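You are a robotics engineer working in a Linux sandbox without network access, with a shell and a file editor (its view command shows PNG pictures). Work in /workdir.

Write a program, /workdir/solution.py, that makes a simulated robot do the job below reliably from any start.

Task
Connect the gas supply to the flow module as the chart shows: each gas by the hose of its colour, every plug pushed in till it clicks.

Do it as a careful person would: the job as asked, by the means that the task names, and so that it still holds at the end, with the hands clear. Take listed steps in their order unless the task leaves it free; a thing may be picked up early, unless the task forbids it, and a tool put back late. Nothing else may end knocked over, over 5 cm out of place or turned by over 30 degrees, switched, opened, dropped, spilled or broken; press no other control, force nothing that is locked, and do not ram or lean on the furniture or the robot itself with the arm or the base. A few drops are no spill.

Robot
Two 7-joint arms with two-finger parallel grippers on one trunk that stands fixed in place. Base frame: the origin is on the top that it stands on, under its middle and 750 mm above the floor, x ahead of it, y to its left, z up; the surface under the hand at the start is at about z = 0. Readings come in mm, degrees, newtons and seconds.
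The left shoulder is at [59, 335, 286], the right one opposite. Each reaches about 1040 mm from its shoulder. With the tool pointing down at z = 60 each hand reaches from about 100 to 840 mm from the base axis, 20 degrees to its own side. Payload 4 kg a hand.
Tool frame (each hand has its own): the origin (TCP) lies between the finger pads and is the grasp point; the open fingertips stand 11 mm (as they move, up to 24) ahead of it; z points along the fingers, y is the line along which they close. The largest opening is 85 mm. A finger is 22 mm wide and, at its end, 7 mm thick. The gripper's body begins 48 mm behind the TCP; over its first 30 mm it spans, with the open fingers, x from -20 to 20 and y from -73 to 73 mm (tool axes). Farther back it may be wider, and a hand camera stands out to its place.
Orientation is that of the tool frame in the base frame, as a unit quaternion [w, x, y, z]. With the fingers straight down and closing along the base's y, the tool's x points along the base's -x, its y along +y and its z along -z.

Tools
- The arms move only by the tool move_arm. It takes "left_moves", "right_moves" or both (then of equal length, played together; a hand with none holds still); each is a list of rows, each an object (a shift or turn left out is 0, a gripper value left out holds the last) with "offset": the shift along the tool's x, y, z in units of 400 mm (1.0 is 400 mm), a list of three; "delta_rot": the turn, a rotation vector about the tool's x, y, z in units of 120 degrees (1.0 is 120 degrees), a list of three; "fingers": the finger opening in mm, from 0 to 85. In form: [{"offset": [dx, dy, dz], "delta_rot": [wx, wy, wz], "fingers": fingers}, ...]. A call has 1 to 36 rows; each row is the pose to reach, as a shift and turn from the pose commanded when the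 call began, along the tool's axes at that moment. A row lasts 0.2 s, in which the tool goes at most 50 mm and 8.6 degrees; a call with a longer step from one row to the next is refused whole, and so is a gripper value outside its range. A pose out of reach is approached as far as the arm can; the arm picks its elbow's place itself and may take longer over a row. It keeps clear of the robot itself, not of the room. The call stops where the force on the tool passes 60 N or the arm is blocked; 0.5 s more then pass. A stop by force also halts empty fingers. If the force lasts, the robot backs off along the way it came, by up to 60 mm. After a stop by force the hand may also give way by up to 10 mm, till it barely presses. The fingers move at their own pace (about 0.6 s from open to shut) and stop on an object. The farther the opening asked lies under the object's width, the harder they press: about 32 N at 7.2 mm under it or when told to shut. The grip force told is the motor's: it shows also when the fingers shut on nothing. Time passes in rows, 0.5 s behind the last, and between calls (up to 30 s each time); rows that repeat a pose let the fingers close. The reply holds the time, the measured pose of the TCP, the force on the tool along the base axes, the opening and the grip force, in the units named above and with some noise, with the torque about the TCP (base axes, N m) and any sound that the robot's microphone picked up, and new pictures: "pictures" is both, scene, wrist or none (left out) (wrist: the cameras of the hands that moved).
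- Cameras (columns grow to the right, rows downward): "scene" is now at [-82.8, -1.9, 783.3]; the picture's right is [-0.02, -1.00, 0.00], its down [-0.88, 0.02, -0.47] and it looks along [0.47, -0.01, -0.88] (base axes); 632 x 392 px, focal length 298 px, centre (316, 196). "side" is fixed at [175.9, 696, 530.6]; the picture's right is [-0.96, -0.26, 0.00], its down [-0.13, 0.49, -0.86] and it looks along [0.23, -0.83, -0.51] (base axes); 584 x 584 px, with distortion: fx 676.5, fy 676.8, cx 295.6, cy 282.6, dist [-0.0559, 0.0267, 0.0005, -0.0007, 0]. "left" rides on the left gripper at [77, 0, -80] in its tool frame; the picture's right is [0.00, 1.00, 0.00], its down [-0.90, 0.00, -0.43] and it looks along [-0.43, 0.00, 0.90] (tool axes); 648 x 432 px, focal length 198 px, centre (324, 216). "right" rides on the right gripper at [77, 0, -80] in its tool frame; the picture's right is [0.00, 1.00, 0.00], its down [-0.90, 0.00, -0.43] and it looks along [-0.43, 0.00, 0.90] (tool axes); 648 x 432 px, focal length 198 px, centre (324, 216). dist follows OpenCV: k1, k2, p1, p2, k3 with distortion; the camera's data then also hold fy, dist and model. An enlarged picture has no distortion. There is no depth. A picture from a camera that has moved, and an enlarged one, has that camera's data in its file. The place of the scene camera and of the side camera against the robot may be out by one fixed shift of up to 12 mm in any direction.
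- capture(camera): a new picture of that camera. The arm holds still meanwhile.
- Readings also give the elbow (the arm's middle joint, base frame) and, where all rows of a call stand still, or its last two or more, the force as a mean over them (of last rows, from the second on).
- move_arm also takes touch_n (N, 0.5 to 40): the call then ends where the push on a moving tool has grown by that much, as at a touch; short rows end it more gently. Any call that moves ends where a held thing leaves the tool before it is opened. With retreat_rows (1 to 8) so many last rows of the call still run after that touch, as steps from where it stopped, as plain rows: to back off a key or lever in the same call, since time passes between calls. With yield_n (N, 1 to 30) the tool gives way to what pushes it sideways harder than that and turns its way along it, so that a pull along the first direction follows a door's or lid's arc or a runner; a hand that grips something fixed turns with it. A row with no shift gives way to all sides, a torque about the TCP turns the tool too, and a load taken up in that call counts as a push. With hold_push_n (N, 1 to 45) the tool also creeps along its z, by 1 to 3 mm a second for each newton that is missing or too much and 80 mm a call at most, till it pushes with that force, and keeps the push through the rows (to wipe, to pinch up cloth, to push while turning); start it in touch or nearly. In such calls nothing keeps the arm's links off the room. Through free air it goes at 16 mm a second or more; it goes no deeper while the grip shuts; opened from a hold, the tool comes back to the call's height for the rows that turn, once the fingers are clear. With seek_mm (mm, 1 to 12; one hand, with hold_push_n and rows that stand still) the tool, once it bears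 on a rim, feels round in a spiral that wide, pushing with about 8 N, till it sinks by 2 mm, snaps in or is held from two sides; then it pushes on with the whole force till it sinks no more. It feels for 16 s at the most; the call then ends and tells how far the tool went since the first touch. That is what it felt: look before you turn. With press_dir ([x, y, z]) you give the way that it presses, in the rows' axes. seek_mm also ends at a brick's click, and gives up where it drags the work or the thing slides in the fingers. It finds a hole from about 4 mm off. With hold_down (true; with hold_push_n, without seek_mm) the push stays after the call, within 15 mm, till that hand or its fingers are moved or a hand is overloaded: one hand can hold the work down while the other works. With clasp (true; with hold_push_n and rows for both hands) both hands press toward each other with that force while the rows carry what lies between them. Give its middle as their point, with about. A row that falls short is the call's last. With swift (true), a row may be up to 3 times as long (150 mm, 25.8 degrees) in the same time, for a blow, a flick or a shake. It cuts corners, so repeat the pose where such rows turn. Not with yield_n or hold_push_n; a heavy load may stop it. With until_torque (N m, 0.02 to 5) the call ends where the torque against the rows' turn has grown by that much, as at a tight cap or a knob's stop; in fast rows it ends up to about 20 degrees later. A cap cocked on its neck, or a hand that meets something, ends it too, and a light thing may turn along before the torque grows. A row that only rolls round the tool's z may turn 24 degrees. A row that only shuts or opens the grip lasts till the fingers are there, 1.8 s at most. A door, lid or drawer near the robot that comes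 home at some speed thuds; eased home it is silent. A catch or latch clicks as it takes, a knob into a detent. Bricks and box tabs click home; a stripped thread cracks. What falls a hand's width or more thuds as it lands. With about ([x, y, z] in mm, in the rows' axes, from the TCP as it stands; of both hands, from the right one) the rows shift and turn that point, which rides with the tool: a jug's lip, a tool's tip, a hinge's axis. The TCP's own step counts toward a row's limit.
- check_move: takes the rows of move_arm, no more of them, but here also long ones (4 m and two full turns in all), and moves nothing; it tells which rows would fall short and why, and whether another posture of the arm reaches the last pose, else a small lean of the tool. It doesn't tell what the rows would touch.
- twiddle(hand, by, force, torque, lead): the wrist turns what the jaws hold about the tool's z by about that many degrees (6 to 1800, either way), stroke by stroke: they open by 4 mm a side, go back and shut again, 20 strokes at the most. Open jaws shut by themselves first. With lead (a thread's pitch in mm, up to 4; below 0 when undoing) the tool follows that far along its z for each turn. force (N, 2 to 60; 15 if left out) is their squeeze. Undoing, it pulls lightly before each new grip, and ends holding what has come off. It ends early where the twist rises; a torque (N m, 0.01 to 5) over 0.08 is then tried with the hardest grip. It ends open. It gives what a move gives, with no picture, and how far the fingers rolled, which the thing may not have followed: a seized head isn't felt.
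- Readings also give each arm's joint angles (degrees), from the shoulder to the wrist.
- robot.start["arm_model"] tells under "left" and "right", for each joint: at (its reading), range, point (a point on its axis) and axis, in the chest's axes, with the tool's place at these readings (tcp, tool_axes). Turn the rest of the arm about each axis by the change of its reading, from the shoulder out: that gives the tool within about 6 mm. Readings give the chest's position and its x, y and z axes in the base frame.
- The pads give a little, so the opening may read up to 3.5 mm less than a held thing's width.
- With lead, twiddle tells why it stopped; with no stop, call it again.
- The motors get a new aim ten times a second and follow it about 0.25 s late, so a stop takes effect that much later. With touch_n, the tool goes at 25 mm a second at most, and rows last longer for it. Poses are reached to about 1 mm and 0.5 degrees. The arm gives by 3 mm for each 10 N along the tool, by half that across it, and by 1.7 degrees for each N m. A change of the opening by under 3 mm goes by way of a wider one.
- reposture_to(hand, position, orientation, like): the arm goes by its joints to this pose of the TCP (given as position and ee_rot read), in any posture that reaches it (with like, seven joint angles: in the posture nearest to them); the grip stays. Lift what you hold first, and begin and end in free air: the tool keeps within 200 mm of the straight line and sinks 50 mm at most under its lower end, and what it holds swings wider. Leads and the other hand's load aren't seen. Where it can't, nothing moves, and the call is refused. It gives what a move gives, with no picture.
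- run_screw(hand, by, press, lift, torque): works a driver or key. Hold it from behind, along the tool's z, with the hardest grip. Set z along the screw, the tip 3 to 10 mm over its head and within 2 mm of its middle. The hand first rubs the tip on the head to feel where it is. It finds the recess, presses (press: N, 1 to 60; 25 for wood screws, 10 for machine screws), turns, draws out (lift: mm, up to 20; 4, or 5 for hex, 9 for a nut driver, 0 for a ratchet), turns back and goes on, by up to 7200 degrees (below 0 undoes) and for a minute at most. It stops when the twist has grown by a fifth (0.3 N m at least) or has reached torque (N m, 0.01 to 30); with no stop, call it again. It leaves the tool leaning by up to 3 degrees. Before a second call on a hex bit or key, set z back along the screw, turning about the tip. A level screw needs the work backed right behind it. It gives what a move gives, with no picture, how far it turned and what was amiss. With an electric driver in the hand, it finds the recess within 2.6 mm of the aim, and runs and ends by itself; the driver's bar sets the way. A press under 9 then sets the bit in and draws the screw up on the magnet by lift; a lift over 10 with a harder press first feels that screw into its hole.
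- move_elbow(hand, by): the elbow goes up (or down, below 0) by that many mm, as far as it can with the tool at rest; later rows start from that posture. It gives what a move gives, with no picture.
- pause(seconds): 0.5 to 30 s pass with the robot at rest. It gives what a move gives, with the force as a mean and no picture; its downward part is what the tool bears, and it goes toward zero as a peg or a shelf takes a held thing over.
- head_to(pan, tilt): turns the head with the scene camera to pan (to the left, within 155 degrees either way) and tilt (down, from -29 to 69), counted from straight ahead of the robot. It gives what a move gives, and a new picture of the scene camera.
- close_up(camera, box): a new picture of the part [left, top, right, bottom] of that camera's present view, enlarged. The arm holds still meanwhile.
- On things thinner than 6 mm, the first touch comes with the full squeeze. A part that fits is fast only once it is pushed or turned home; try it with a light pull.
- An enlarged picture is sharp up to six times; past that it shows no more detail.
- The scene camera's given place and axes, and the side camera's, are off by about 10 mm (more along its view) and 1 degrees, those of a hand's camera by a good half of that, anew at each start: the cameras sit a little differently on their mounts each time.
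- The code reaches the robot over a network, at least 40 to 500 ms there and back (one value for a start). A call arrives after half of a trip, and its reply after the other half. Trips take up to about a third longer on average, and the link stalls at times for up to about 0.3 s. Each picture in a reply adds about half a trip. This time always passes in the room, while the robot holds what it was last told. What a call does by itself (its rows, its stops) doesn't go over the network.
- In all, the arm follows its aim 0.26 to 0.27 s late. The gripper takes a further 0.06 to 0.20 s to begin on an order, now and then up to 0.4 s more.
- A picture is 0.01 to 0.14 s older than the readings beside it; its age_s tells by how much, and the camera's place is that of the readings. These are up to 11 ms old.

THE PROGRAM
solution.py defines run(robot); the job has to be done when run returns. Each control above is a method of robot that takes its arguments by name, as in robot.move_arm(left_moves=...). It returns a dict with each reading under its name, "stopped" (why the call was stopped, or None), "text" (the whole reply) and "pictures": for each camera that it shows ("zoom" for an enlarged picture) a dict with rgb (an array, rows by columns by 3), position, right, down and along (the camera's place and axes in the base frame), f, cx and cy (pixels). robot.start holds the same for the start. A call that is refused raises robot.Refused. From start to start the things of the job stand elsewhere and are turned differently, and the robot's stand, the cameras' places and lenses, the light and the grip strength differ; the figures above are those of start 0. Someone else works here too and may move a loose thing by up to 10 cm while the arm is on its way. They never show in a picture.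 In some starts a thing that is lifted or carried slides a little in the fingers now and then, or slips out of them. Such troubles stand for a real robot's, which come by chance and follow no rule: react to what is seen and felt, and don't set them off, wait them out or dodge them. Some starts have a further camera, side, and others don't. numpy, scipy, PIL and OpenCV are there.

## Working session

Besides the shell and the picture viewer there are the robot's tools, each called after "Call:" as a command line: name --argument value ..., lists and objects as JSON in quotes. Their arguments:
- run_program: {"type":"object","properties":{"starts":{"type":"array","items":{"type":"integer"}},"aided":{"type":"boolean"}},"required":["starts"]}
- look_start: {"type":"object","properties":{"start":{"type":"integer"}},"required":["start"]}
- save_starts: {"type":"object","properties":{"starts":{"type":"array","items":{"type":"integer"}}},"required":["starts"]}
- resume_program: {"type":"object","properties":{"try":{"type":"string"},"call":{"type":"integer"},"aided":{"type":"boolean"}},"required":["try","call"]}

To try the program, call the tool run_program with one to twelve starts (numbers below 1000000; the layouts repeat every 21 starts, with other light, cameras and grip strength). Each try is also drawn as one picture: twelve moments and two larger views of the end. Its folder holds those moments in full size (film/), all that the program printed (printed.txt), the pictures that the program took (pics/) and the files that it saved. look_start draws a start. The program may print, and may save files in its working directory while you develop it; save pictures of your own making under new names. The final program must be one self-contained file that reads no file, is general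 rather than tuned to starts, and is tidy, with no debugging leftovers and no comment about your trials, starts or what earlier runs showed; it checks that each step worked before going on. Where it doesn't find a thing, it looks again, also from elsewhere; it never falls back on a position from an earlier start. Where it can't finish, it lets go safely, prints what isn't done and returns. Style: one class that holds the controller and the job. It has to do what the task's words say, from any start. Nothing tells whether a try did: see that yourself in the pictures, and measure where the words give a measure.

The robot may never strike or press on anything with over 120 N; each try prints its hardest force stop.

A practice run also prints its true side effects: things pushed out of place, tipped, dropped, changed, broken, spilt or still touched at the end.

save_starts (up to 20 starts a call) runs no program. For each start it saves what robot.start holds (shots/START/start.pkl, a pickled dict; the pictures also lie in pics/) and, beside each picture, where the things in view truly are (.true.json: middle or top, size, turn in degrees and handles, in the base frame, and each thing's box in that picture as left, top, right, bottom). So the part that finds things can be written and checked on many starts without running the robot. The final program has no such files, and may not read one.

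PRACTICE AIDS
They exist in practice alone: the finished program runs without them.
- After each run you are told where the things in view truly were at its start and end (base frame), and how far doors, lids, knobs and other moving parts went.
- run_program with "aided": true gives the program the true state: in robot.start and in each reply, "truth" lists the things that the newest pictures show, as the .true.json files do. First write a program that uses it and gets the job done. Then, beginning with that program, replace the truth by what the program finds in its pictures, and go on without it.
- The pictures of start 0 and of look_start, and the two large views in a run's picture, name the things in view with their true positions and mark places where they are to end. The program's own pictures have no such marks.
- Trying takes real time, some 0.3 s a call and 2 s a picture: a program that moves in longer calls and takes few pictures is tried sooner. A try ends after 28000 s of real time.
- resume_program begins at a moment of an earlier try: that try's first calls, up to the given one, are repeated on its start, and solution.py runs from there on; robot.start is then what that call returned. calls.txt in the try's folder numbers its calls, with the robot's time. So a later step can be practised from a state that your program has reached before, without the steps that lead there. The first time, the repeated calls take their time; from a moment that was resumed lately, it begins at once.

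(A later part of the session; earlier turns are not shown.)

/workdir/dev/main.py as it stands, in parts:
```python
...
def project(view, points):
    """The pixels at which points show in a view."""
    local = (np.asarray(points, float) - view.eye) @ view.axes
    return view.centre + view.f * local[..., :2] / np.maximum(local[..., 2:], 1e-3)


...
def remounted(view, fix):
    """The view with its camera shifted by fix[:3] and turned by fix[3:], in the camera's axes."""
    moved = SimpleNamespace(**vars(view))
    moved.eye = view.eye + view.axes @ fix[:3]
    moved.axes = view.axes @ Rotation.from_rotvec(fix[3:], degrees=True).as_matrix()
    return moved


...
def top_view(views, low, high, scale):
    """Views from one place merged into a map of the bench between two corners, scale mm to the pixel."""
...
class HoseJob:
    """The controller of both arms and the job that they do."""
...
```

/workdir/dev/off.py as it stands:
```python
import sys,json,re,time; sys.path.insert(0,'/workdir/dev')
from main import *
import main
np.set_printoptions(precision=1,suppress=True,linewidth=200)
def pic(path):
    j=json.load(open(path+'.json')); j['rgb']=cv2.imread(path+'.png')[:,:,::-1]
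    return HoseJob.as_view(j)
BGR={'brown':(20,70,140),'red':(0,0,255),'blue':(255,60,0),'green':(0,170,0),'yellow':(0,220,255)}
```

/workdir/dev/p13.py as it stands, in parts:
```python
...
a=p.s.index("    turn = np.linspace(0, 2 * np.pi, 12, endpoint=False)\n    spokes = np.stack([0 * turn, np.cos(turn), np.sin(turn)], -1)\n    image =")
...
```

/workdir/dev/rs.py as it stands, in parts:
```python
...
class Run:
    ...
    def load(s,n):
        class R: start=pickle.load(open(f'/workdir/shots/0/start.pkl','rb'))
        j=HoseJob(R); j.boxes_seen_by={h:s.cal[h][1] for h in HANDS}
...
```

View /tmp/a.png

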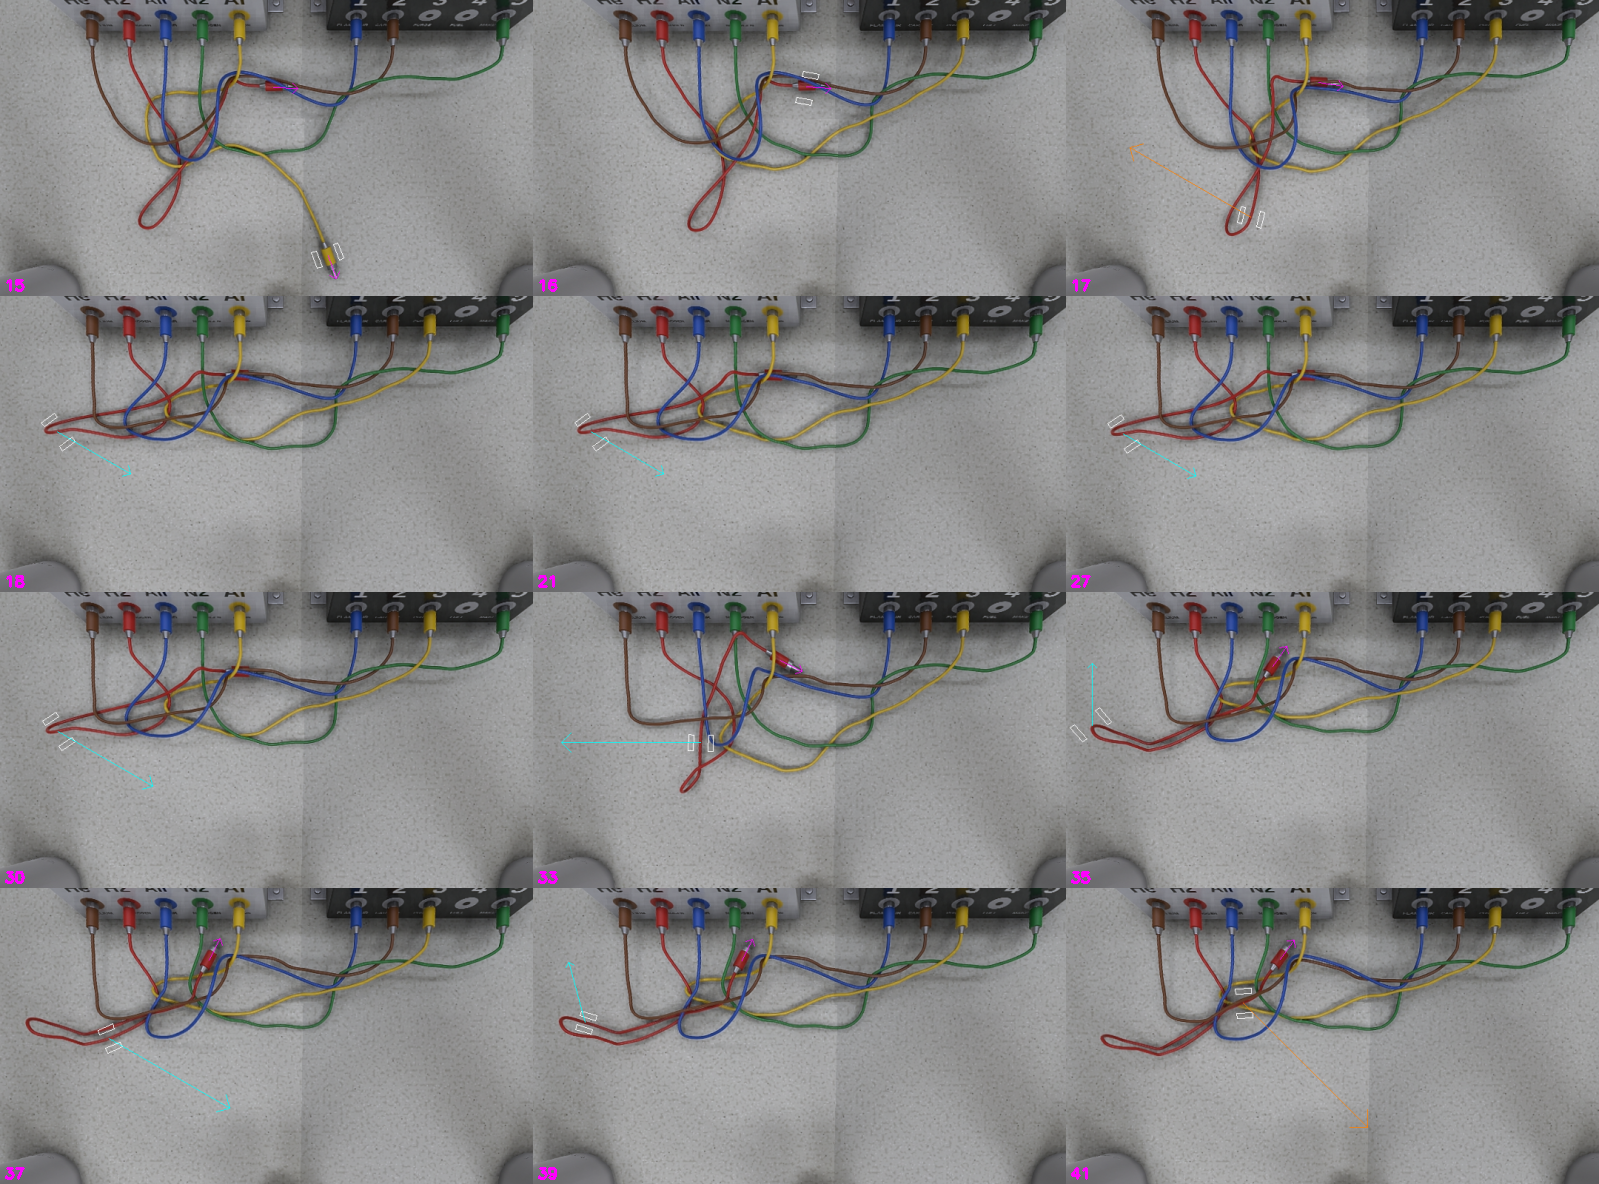

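```bash
cd /workdir/dev; python rs.py 033_start3008 0 1 2 3 4 5 7 9 10 11 12 14
```

```text
[0] NEXT seated 0 loose 10 red at [395.1  74.5] yaw -84 sc 1.61 -> (0, 1) right reach 49 pose [384.7 125.3  25.7 -23.5  16.    0. ] open 56 cost 6.38 run 0 /tmp/d001_map.jpg
[0] NEXT seated 0 loose 10 blue at [364.3 -43.9] yaw 103 sc 1.67 -> (1, 0) right reach 0 pose [360.6 -48.8  25.8  52.6  18.    0. ] open 49 cost 3.18 run 0 /tmp/d002_map.jpg
[0] NEXT seated 1 loose 9 red at [366.7  10.1] yaw -32 sc 1.64 -> (0, 1) right reach 0 pose [364.5  11.4  24.9 -31.8   8.    0. ] open 25 cost 0.11 run 0 /tmp/d003_map.jpg
[0] NEXT seated 2 loose 8 blue at [320.3 -54.5] yaw 92 sc 1.67 -> (0, 2) left reach 0 pose [319.9 -57.   24.9  81.8   8.    0. ] open 30 cost 0.85 run 0 /tmp/d004_map.jpg
[0] NEXT seated 3 loose 6 green at [300.7  21.1] yaw -49 sc 1.61 -> (0, 3) left reach 0 pose [299.1  23.   24.9 -49.2   8.    0. ] open 25 cost 0.16 run 0 /tmp/d005_map.jpg
[0] NEXT seated 4 loose 5 red at [206.3  28.9] yaw -36 sc 1.62 -> (1, 3) left reach 0 pose [201.5  32.4  24.9 -36.    8.    0. ] open 20 cost 3.50 run 0 /tmp/d006_map.jpg
[0] NEXT seated 4 loose 5 green at [220.7  -0.5] yaw -74 sc 1.44 -> (1, 4) right reach 0 pose [220.    1.9  24.9 -73.8   8.    0. ] open 25 cost 2.04 run -30 /tmp/d007_map.jpg
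[0] NEXT seated 5 loose 5 brown at [ 298.3 -128.5] yaw 128 sc 1.60 -> (1, 1) left reach 0 pose [ 299.8 -130.5   24.9  127.8    8.     0. ] open 20 cost 0.88 run 0 /tmp/d008_map.jpg
[0] NEXT seated 6 loose 4 brown at [218.3 -88.5] yaw 118 sc 1.57 -> (0, 0) left reach 0 pose [219.5 -90.7  24.9 118.2   8.    0. ] open 25 cost 2.12 run -42 /tmp/d009_map.jpg
[0] NEXT seated 7 loose 3 red at [202.1 -24.1] yaw -37 sc 1.64 -> (1, 3) left reach 49 pose [162.4   4.6  23.6 105.3   0.    0. ] open 47 cost 11.75 run 0 /tmp/d010_map.jpg
[0] NEXT seated 7 loose 3 red at [213.3 -18.5] yaw -30 sc 1.60 -> (1, 3) right reach 175 pose [ 247.4  152.7   23.6 -102.     0.     0. ] open 20 cost 6.88 run 0 /tmp/d011_map.jpg
[0] NEXT seated 7 loose 3 yellow at [159.7 -46.1] yaw -145 sc 1.44 -> (0, 4) right reach 0 pose [ 161.7  -44.7   24.9 -145.2    8.     0. ] open 25 cost 0.48 run 0 /tmp/d012_map.jpg
```

View /tmp/a.png

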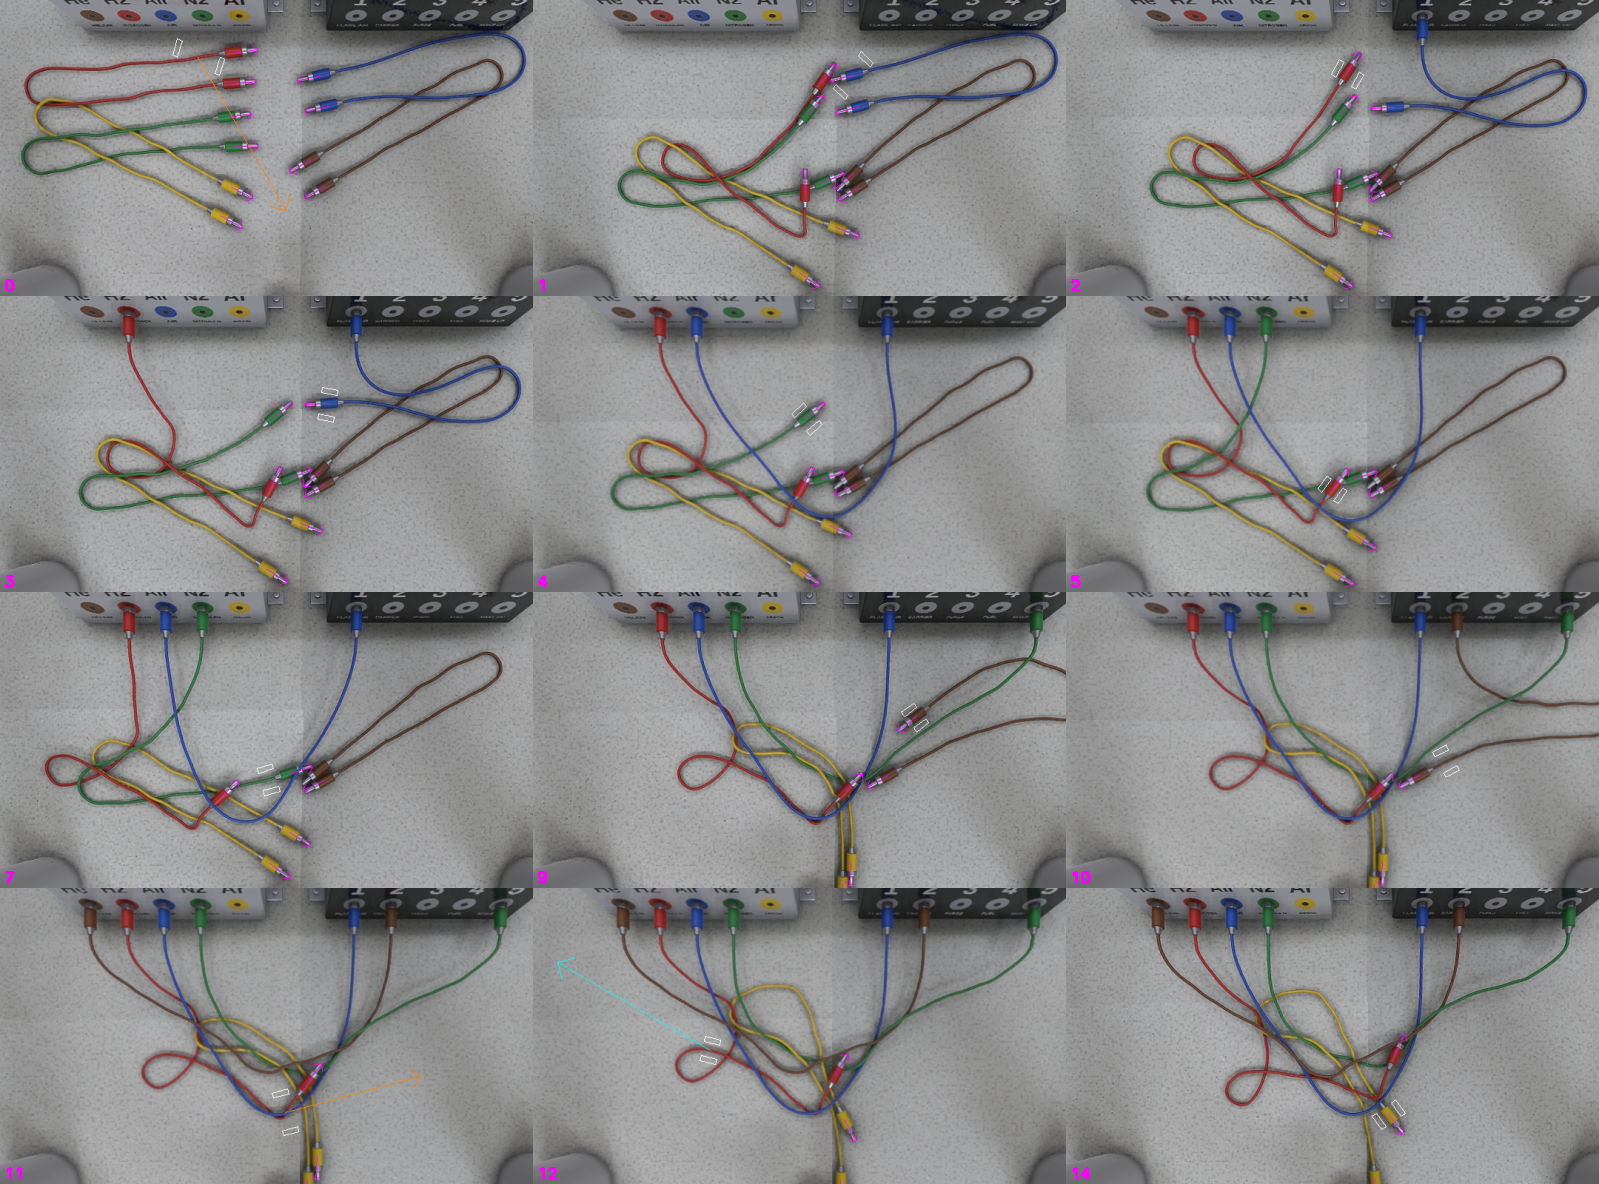

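```bash
cd /workdir/runs/033_start3008; ls; sed -n 660,700p calls.txt | cut -c1-260
```

```text
calls.txt
film
film.png
pics
printed.txt
solution.py
660 1226.7 s close_up
661 1226.9 s close_up
662 1227.1 s close_up
663 1227.2 s close_up
664 1232.9 s reposture_to
665 1234.3 s move_arm
666 1234.4 s close_up
667 1234.7 s check_move
668 1236.1 s move_arm
669 1237.3 s pause
670 1239.5 s move_arm
671 1240.5 s move_arm
672 1242.3 s move_arm
673 1249.0 s move_arm
674 1252.8 s reposture_to
675 1254.3 s move_arm
676 1254.4 s close_up
677 1254.5 s close_up
678 1254.7 s close_up
679 1254.9 s close_up
680 1261.3 s reposture_to
681 1262.7 s move_arm
682 1262.8 s close_up
683 1263.0 s check_move
684 1264.5 s move_arm
685 1266.8 s move_arm
686 1267.8 s move_arm
687 1269.5 s move_arm
688 1276.1 s move_arm
689 1280.6 s reposture_to
690 1282.1 s move_arm
691 1282.2 s close_up
692 1282.3 s close_up
693 1282.5 s close_up
694 1282.7 s close_up
695 1287.4 s reposture_to
696 1288.8 s move_arm
697 1289.0 s close_up
698 1289.2 s check_move
699 1290.6 s move_arm
700 1293.0 s move_arm
```

```bash
cd /workdir/runs/033_start3008; python - <<'E'
L=[l.split() for l in open('calls.txt') if l[0].isdigit()]
out=[];prev=0;s='';n=-1
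i=0
while i<len(L):
    if all(i+k<len(L) and L[i+k][3]=='close_up' for k in range(4)) :
        print(s); n+=1; s=f'{n} call {L[i][0]} t={L[i][1]}: '; prev=float(L[i+3][1]); i+=4; continue
    t=float(L[i][1]); s+={'move_arm':'m','reposture_to':'R','close_up':'C','check_move':'k','pause':'p'}.get(L[i][3],'?')+(f'{t-prev:.1f} ' if L[i][3]=='move_arm' else ' '); prev=t; i+=1
print(s)
E
```

```text
m3.7 ? C m2.6 p R m1.5 C m2.9 p C m2.5 p C m3.5 C m2.3 C m4.8 p R m1.4 C m3.3 C m2.5 C m3.5 p C m2.3 C m4.4 C R m1.4 
0 call 37 t=64.2: R m1.5 C k m1.6 m2.4 m1.1 m1.4 m0.9 m7.8 m4.3 m1.5 m1.4 m1.7 R m1.5 
1 call 57 t=102.6: R m1.5 C k m1.7 m2.4 m1.5 m0.8 m4.8 C m2.9 m1.5 C m1.7 m3.8 m1.7 m1.2 m1.5 R m1.4 
2 call 81 t=147.0: R m1.4 C k m1.6 p m2.3 m1.2 m0.9 m4.8 C m8.6 m1.4 C m1.6 m4.4 m1.8 m2.5 m1.3 m1.2 R m1.5 
3 call 107 t=197.8: m8.3 R m1.5 C k m2.0 m2.3 m1.2 m0.9 m3.6 C m10.1 m1.4 C m1.6 m4.2 m1.7 m1.2 m1.3 R m1.4 
4 call 132 t=250.4: R m1.5 C k m1.7 m2.2 m1.3 m0.8 m4.9 C m5.3 m1.4 C m1.9 m3.7 m1.8 m1.2 m1.4 R m1.4 
5 call 156 t=293.2: R m1.5 C R m1.4 
6 call 165 t=306.8: m7.6 p R m1.5 C k m1.2 p m2.3 m1.0 m0.9 m5.0 m1.7 m1.2 m1.9 m6.6 R m1.4 
7 call 187 t=349.9: R m1.5 C k m1.4 m3.5 m1.0 m0.8 m4.9 C m14.8 m1.4 C m1.6 m3.5 m1.7 m1.3 m1.4 R m1.4 
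8 call 211 t=403.8: R m1.4 C k m1.5 m2.4 m1.0 m0.9 m4.4 m1.1 m1.4 m1.7 m6.6 R m1.4 
9 call 230 t=439.0: m7.9 R m1.4 C k m1.6 m2.9 m1.2 m0.9 m4.8 C m4.9 m1.5 C m1.8 m3.5 m1.9 m1.5 m1.2 R m1.5 
10 call 255 t=488.8: R m1.5 C k m1.4 m3.4 m1.3 m0.8 m4.9 C m16.9 m1.4 C m2.0 m3.9 m1.7 m1.2 m1.3 R m1.5 
11 call 279 t=547.0: R m1.5 C k m1.4 p m2.4 m1.2 m1.0 m3.7 m1.1 m1.4 m1.9 m6.6 R m1.5 
12 call 299 t=582.1: m7.2 R m1.5 C k m1.4 m2.3 m1.1 m1.1 m1.8 m1.7 p m6.7 R m1.4 
13 call 318 t=629.8: R m1.5 C k m1.4 m2.5 m1.2 m1.2 m0.9 m4.8 C m1.5 m2.5 m3.6 m1.3 m1.8 m6.6 R m1.5 
14 call 341 t=684.0: R m2.0 C k m1.7 m2.2 m1.0 m0.9 m4.8 C m8.9 m1.5 C m1.8 m6.0 m1.7 m2.1 m1.5 C m1.8 m3.3 m1.7 m1.2 m1.5 R m1.4 
15 call 371 t=746.9: R m1.4 C k m1.8 m2.4 m1.4 m0.8 m4.9 C m10.7 m1.4 C m1.9 m3.6 m1.6 m1.3 m1.4 R m1.5 
16 call 395 t=798.9: R m1.4 C k m1.8 m2.3 m3.0 m1.2 m1.4 m1.9 m6.6 R m1.4 
17 call 412 t=833.2: R m1.4 C k m1.5 m2.4 m1.7 m0.8 m8.0 m4.5 m1.6 m1.5 m1.6 m4.3 p R m1.4 
18 call 433 t=875.4: R m1.4 
19 call 439 t=880.6: R m1.5 C R m1.4 C R m1.5 
20 call 451 t=895.7: R m1.4 C R m1.5 
21 call 460 t=910.7: R m1.5 
22 call 466 t=916.0: R m1.4 C R m1.5 C R m1.5 
23 call 478 t=931.0: R m1.4 C R m1.4 
24 call 487 t=946.3: R m1.5 
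25 call 493 t=951.6: R m1.4 C m1.8 m1.6 m1.2 m2.0 m2.3 m1.2 m1.5 R m1.4 C R m1.4 
26 call 512 t=978.5: R m1.5 C R m1.4 
27 call 521 t=992.6: R m1.4 
28 call 527 t=997.9: R m1.5 C R m1.4 C R m1.4 
29 call 539 t=1013.0: R m1.5 C k m1.5 m2.2 m1.0 m1.9 m7.7 p R m1.5 
30 call 555 t=1044.1: R m1.5 
31 call 561 t=1049.3: R m1.5 C R m1.5 C R m1.4 
32 call 573 t=1064.0: R m1.5 C k m1.4 m2.3 m1.2 m0.9 m7.2 m1.1 m1.2 m1.9 m6.6 R m1.4 
33 call 592 t=1103.7: R m1.4 C k m1.5 m2.1 m1.1 m1.6 m6.7 R m1.5 
34 call 607 t=1126.8: R m1.4 C k m1.5 m2.2 m1.0 m1.5 m0.8 m7.5 m1.2 m1.0 m1.3 m1.8 m6.7 R m1.5 
35 call 628 t=1169.6: R m1.4 C k m1.4 m2.1 m1.0 m1.5 m6.6 R m1.5 
36 call 643 t=1192.4: R m1.9 C k m1.5 p m2.3 m1.0 m1.9 m6.6 p R m1.4 
37 call 660 t=1226.7: R m1.4 C k m1.4 p m2.2 m1.0 m1.8 m6.7 R m1.5 
38 call 676 t=1254.4: R m1.4 C k m1.5 m2.3 m1.0 m1.7 m6.6 R m1.5 
39 call 691 t=1282.2: R m1.4 C k m1.4 m2.4 m1.5 m0.8 m2.4 m1.7 m1.6 m2.3 m1.8 m6.7 R m1.5 
40 call 711 t=1316.1: R m1.5 C k m1.4 m2.2 m1.0 m1.9 m6.6 R m1.4 
41 call 726 t=1342.0: m5.1 p R m1.5 C R m1.4 
42 call 737 t=1362.6: R m1.4 C R m1.5 
43 call 746 t=1378.9: m5.7 p R m1.5 C k m1.5 m2.2 p m1.1 m1.0 m1.8 m6.7 R m1.5 
44 call 765 t=1413.9: R m1.5 C R m1.4 
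45 call 774 t=1433.3: R m1.5 C k m1.6 p m2.3 m1.0 m1.7 m6.6 R m1.4 
46 call 790 t=1459.2: m5.7 p R m1.4 C k m1.4 m2.0 m1.0 m1.6 m6.7 R m1.5 
47 call 807 t=1487.6: R m1.4 C k m1.7 m2.2 m1.1 m1.4 m6.7 R m1.5 
48 call 822 t=1511.8: R m1.4 C k m1.5 m2.1 m1.0 m1.5 m6.6 R m1.4 
49 call 837 t=1535.6: m5.6 p R m1.5 C k m1.4 m2.1 m1.0 m1.8 p m6.7 p R m1.4 
50 call 856 t=1572.4: R m1.5 C k m1.4 m2.3 m1.2 m0.9 m5.4 m1.1 m2.3 m1.9 p m3.5 m1.6 m6.7 R m1.4 
51 call 878 t=1618.8: R m1.6 C k m1.4 m2.1 m1.0 m1.8 m6.7 p R m1.4 
52 call 894 t=1647.0: R m1.4 C k m1.5 p m2.1 m1.1 m1.8 m6.7 R m1.4 
53 call 910 t=1677.1: R m1.4 C k m1.5 p m2.2 m1.2 m0.9 m3.3 m1.3 p m1.8 m1.2 m1.9 m6.6 R m1.4 
54 call 932 t=1714.4: R m1.4 C k m1.7 m2.3 p m1.3 m1.0 m1.7 p m6.7 R m1.4 
55 call 950 t=1742.7: m5.3 p R m1.5 C k m1.6 m2.2 m1.0 m1.7 m6.6 R m1.5 
56 call 967 t=1772.1: m5.3 R m1.6 C k m1.6 m2.2 m1.1 m1.2 m0.9 m3.0 p m1.4 m1.0 m1.3 m1.8 m3.4 p R m1.4 
57 call 991 t=1813.8: R m1.4 C k m1.6 m2.3 m1.0 m1.0 m0.9 m3.0 m1.1 m1.4 m1.9 m8.1 p R m1.4 
58 call 1012 t=1856.0: R m1.4 C k m1.7 m2.4 m1.1 m1.1 m1.6 m6.6 R m1.4 
59 call 1028 t=1882.8: m5.7 R m1.4 C k m1.5 m2.2 m1.0 m1.9 m6.4 R m1.4 
60 call 1044 t=1914.2: R m1.4 C k m1.7 m2.2 m1.1 m1.0 m1.0 m7.1 m1.3 m1.6 m1.4 m1.9 m1.1 m3.3 m1.6 m6.7 R m1.4 
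61 call 1068 t=1962.2: R m1.4 C k m1.5 m2.1 m1.0 m1.7 m6.6 R m1.4 
62 call 1083 t=1993.6: m5.1 p R m1.5 C k m1.5 m2.2 m1.1 m1.2 m0.9 m4.2 m1.3 m1.8 m1.5 m1.8 m1.1 m2.5 m1.6 m6.6 R m1.5 
63 call 1109 t=2040.6: R m1.5 C k m1.7 m2.2 m1.1 m1.0 m0.9 m5.7 m1.3 m1.6 m1.3 m1.4 m6.7 R m1.5 
64 call 1130 t=2075.7: R m1.4 C k m2.0 m2.2 m1.8 p m1.1 m5.6 m0.8 m1.5 m1.6 m3.2 m0.8 m3.5 m1.2 m1.9 m6.6 R m1.4 
65 call 1155 t=2121.2: R m1.5 C k m1.7 m2.4 m1.0 m0.9 m4.8 C m12.3 m1.4 C m1.9 m3.6 m1.7 m1.2 m1.4 R m1.5 C m1.9 m1.6 m1.2 m2.2 m2.3 m1.3 m1.4 m2.5 m1.6 m1.3 m1.9 m2.2 m1.3 m1.7 R m2.0 C R m1.5 C R m1.4 C m4.5 p 
```

```bash
cd /workdir/dev; cat > rc.py <<'E'
# close looks of a clean run with the tool's place: rc.py RUN n n ...
from rs import *
r=Run(sys.argv[1]); ims=[]
class R: start=pickle.load(open(f'/workdir/shots/0/start.pkl','rb'))
j=HoseJob(R)
for n in map(int,sys.argv[2:]):
    k=r.S[n]+4; raw=pic(r.Z[k][:-5]); lens=j.lens['left']
    axes=raw.axes@lens.axes.T; tcp=raw.eye-axes@lens.eye
    hand=r.load(n)[0].hand
    out=[]
    v=remounted(raw,r.cal[hand][0]); top=top_view([v],tcp[:2]-75,tcp[:2]+75,.5)
    im=np.clip(top.image*150,0,255).astype(np.uint8)[...,::-1].copy()
    c=tcp-[0,0,110]; c=c+axes[:,2]*(c[2]-7)/-axes[2,2]; 
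    for o in (6.5,13.5,-6.5,-13.5):
        p=project(top,np.array([c+o*axes[:,1]+s*11*axes[:,0] for s in (-1,1)])*[1,1,0]+[0,0,7]).astype(int); cv2.line(im,p[0],p[1],(255,255,255),1)
    cv2.putText(im,f'{n} {hand} z{tcp[2]-110:.1f}',(4,290),0,.5,(255,0,255),2); ims.append(im)
while len(ims)%5: ims.append(ims[0]*0)
cv2.imwrite('/tmp/a.png',np.vstack([np.hstack(ims[i:i+5]) for i in range(0,len(ims),5)]))
E
python rc.py 033_start3008 29 33 35 36 37 38 40 45 46 47 48 49 51 52 55 2>&1 | tail -3
```

```text
(no output)
```

View /tmp/a.png

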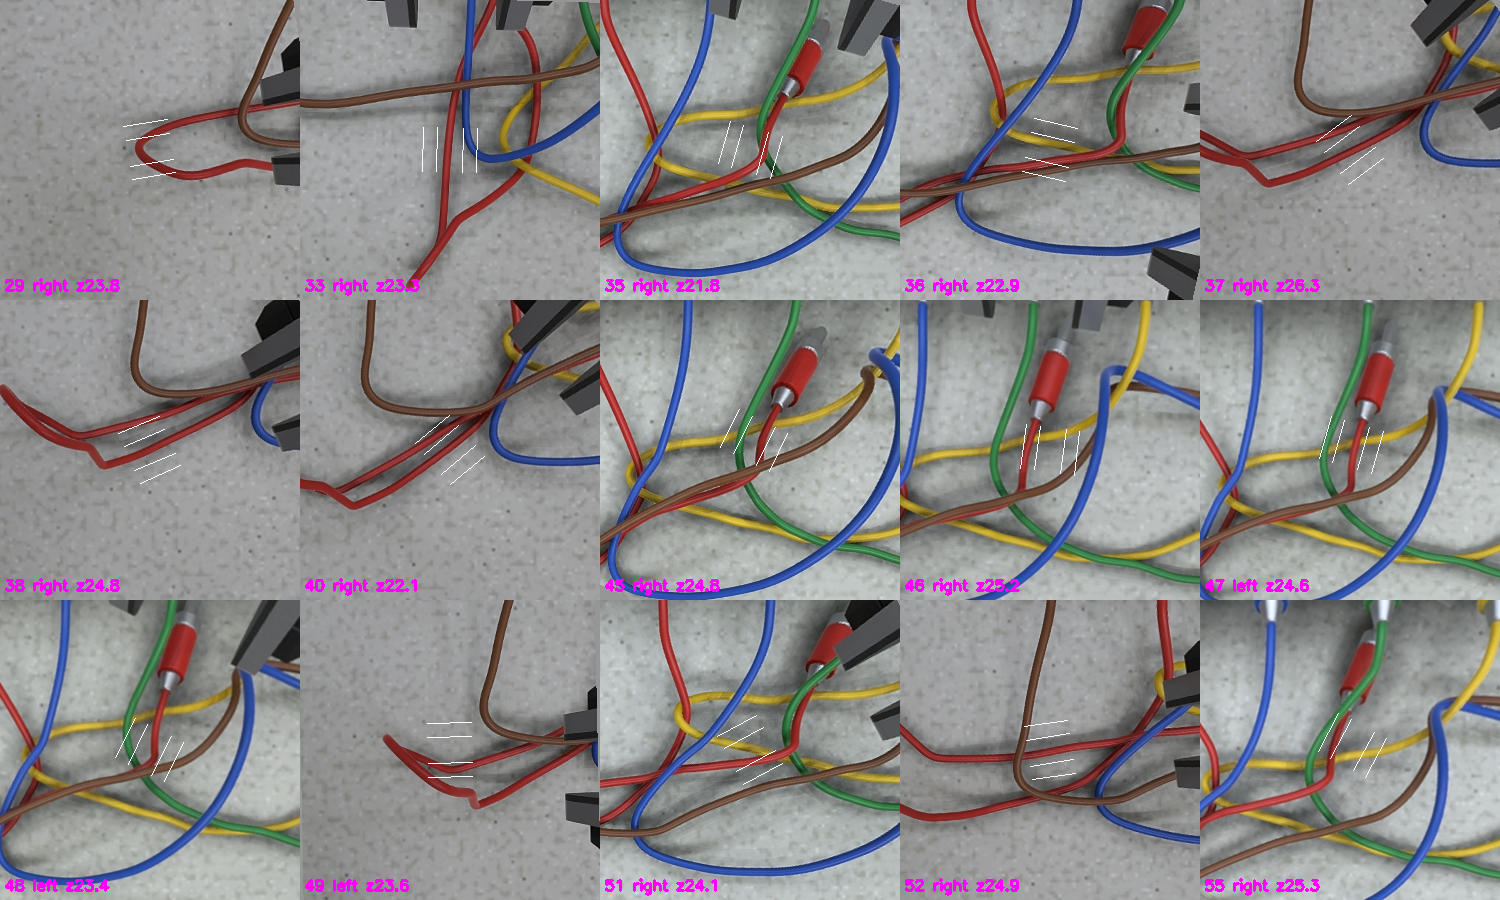

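```bash
cd /workdir/dev; cat pat.py; cat dbg.py | head -120
```

```text
import re
class P:
    def __init__(s,f='main.py'): s.f=f; s.s=open(f).read()
    def rep(s,a,b,n=1):
        assert s.s.count(a)==n,(a,s.s.count(a)); s.s=s.s.replace(a,b)
    def func(s,name,new,indent=''):
        m=re.search(r'^%sdef %s\(.*?(?=^%s(def |@|# ----)|^class |^def |\Z)'%(indent,name,indent),s.s,re.S|re.M); assert m,name
        s.s=s.s[:m.start()]+(new.strip('\n')+('\n\n' if indent else '\n\n\n') if new else '')+s.s[m.end():]
    def meth(s,name,new): s.func(name,new,'    ')
    def save(s): open(s.f,'w').write(s.s)


# ---- development logging (not part of the final program)
import pickle as _pk, time as _t
np.set_printoptions(precision=1, suppress=True, linewidth=220)
_L = open('log.txt', 'w', buffering=1); _N = [0]; _J = [None]
def _log(*a):
    j = _J[0]; print(f"[{j.reading['clock']:.0f}]" if j else '', *a, file=_L)
def _g(g):
    return None if g is None else f"{g.plug.colour} at {g.plug.centre[:2]} yaw {g.plug.yaw:.0f} sc {g.plug.score:.2f} -> {g.socket} {g.hand} reach {np.linalg.norm(g.place - g.plug.centre) * g.pinch:.0f} pose {g.pose} open {g.opening:.0f} cost {g.cost:.2f} run {g.run @ heading(g.plug.yaw):.0f}"
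def _save(name, im):
    _N[0] += 1; n = f'd{_N[0]:03d}_{name}.jpg'; cv2.imwrite(n, im); return n
def _map(top, plugs, g):
    im = np.clip(top.image[:, :, ::-1] * 150, 0, 255).astype(np.uint8).copy()
    for p in plugs:
        cv2.arrowedLine(im, project(top, p.centre).astype(int), project(top, p.centre + 33 * heading(p.yaw)).astype(int), (255, 0, 255), 1, tipLength=.3)
    if g is not None:
        for s in (1, -1):
            c = grid([-11, 11], [s * g.opening / 2, s * (g.opening / 2 + 7)], [23.6])[[0, 1, 3, 2]] @ tool_axes(g.pose).T + g.pose[:3] + g.run
            cv2.polylines(im, [project(top, c).astype(np.int32)], True, (255, 255, 255), 1)
        if g.pinch: cv2.arrowedLine(im, project(top, g.place).astype(int), project(top, g.drag.end[:3]).astype(int), (255, 255, 0) if g.drag.height < 10 else (0, 128, 255), 1, tipLength=.1)
    return im
def _wrap(name, after):
    f = getattr(HoseJob, name)
    def w(self, *a, **k):
        _J[0] = self; r = f(self, *a, **k); after(self, r, *a, **k); return r
    setattr(HoseJob, name, w)
def _play(s, r, paths, **k):
    R = s.reading
    if not r or R.get('heard'):
        _log('   play', 'ok' if r else 'STOP', str(R['stopped'])[:110], 'heard', R.get('heard'), {h: (s.aim[h] - p[-1]) for h, p in paths.items()}, {h: R[h + '_ft_force'] for h in paths})
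    for h in paths:
        if abs(R[h + '_joint angles'][6]) > 168 or R[h + '_joint angles'][5] < 0: _log('   joints', h, R[h + '_joint angles'])
_wrap('play', _play)
_wrap('calibrate', lambda s, r, h, *a: _log('calibrate', h, r, s.fix[h], s.boxes_seen_by.get(h, np.zeros(1)).ravel()))
_wrap('prepare', lambda s, r: _log('prepare', r, [c for _, c in sorted(s.gas.items())]))
_wrap('next_grip', lambda s, r, top, plugs: _log(f'NEXT seated {len(s.seated)} loose {len(plugs)}', _g(r), _save('map', _map(top, plugs, r))))
_wrap('map_round', lambda s, r, *a: setattr(s, '_top', r))
_wrap('refined', lambda s, r, g: _log(' refined', _g(r), _save('near', _map(s._top, [r.plug] if r else [], r))))
_wrap('ease', lambda s, r, *g, **k: r or _log(' ease', (s.aim[s.hand] - g[-1])[:3]))
_grip = HoseJob.grip
def _grip2(s):
    v = s.zoom(s.hand, s.lens[s.hand], project(s.lens[s.hand], grid([-45, 45], [-25, 25], [18])))
    cv2.imwrite(f'g{_N[0]:03d}.jpg', cv2.resize(v.image[:, 108:-108, ::-1].astype(np.uint8), (300, 300), interpolation=cv2.INTER_AREA))
    r = _grip(s); _log(' grip', r, 'z', round(s.aim[s.hand][2], 1)); return r
HoseJob.grip = _grip2
_wrap('rise_free', lambda s, r: abs(s.aim[s.hand][2] - 260) < 5 or not s.seated or _log(' ROSE', s.aim[s.hand]))
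_wrap('take', lambda s, r, g: _log(' take', r))
_wrap('in_reach', lambda s, r, *a: r or _log(' NOT in reach', a))
_wrap('hold_seen', lambda s, r, c, e: _log(' hold', r, 'exp', e, 'w', s.width))
_wrap('feel_for_hole', lambda s, r, yaw, k: _log(' push', s.heard_click, k, s.reading.get(f'the {s.hand} tool went since the first touch'), s.aim[s.hand]))
_wrap('push_home', lambda s, r, yaw: _log(' home', s.heard_click, s.aim[s.hand], s.reading[s.hand + '_ft_force'], s.width))
_wrap('note', lambda s, r, R: 'pop' in str(R.get('heard')) and _log(' POP'))
_wrap('insert', lambda s, r, c, so, h: _log(' INSERT', c, so, r))
_wrap('put_down', lambda s, r, *a: _log(' LAID', s.aim[s.hand]))
_wrap('press_home', lambda s, r, so, g: _log(' PRESS', so, g))
_wrap('inspect', lambda s, r, i: _log(' INSPECT', i, r, [None if g is None else round(float(g), 1) for g in (socket_gap(s._top, s.gas[i, k], *s.socket((i, k))) for k in range(5))], _save('insp', _map(s._top, [], None))))
_wrap('survey', lambda s, r, *a: _pk.dump((np.clip(r.image * 100, 0, 255).astype(np.uint8), r.eye, r.points[0, 0], s.boxes, s.seated, s.gas, s.hand), open(f'top{_N[0] + 1:03d}.pkl', 'wb')))
MOST_STEPS = 40
_wrap('bring', lambda s, r, h, p, f: (r and np.abs(np.array(s.reading[h + '_joint angles']) - postures(h, p[None])[0]).max() < 30) or _log(' bring', r, h, p, s.reading[h + '_joint angles']))
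```

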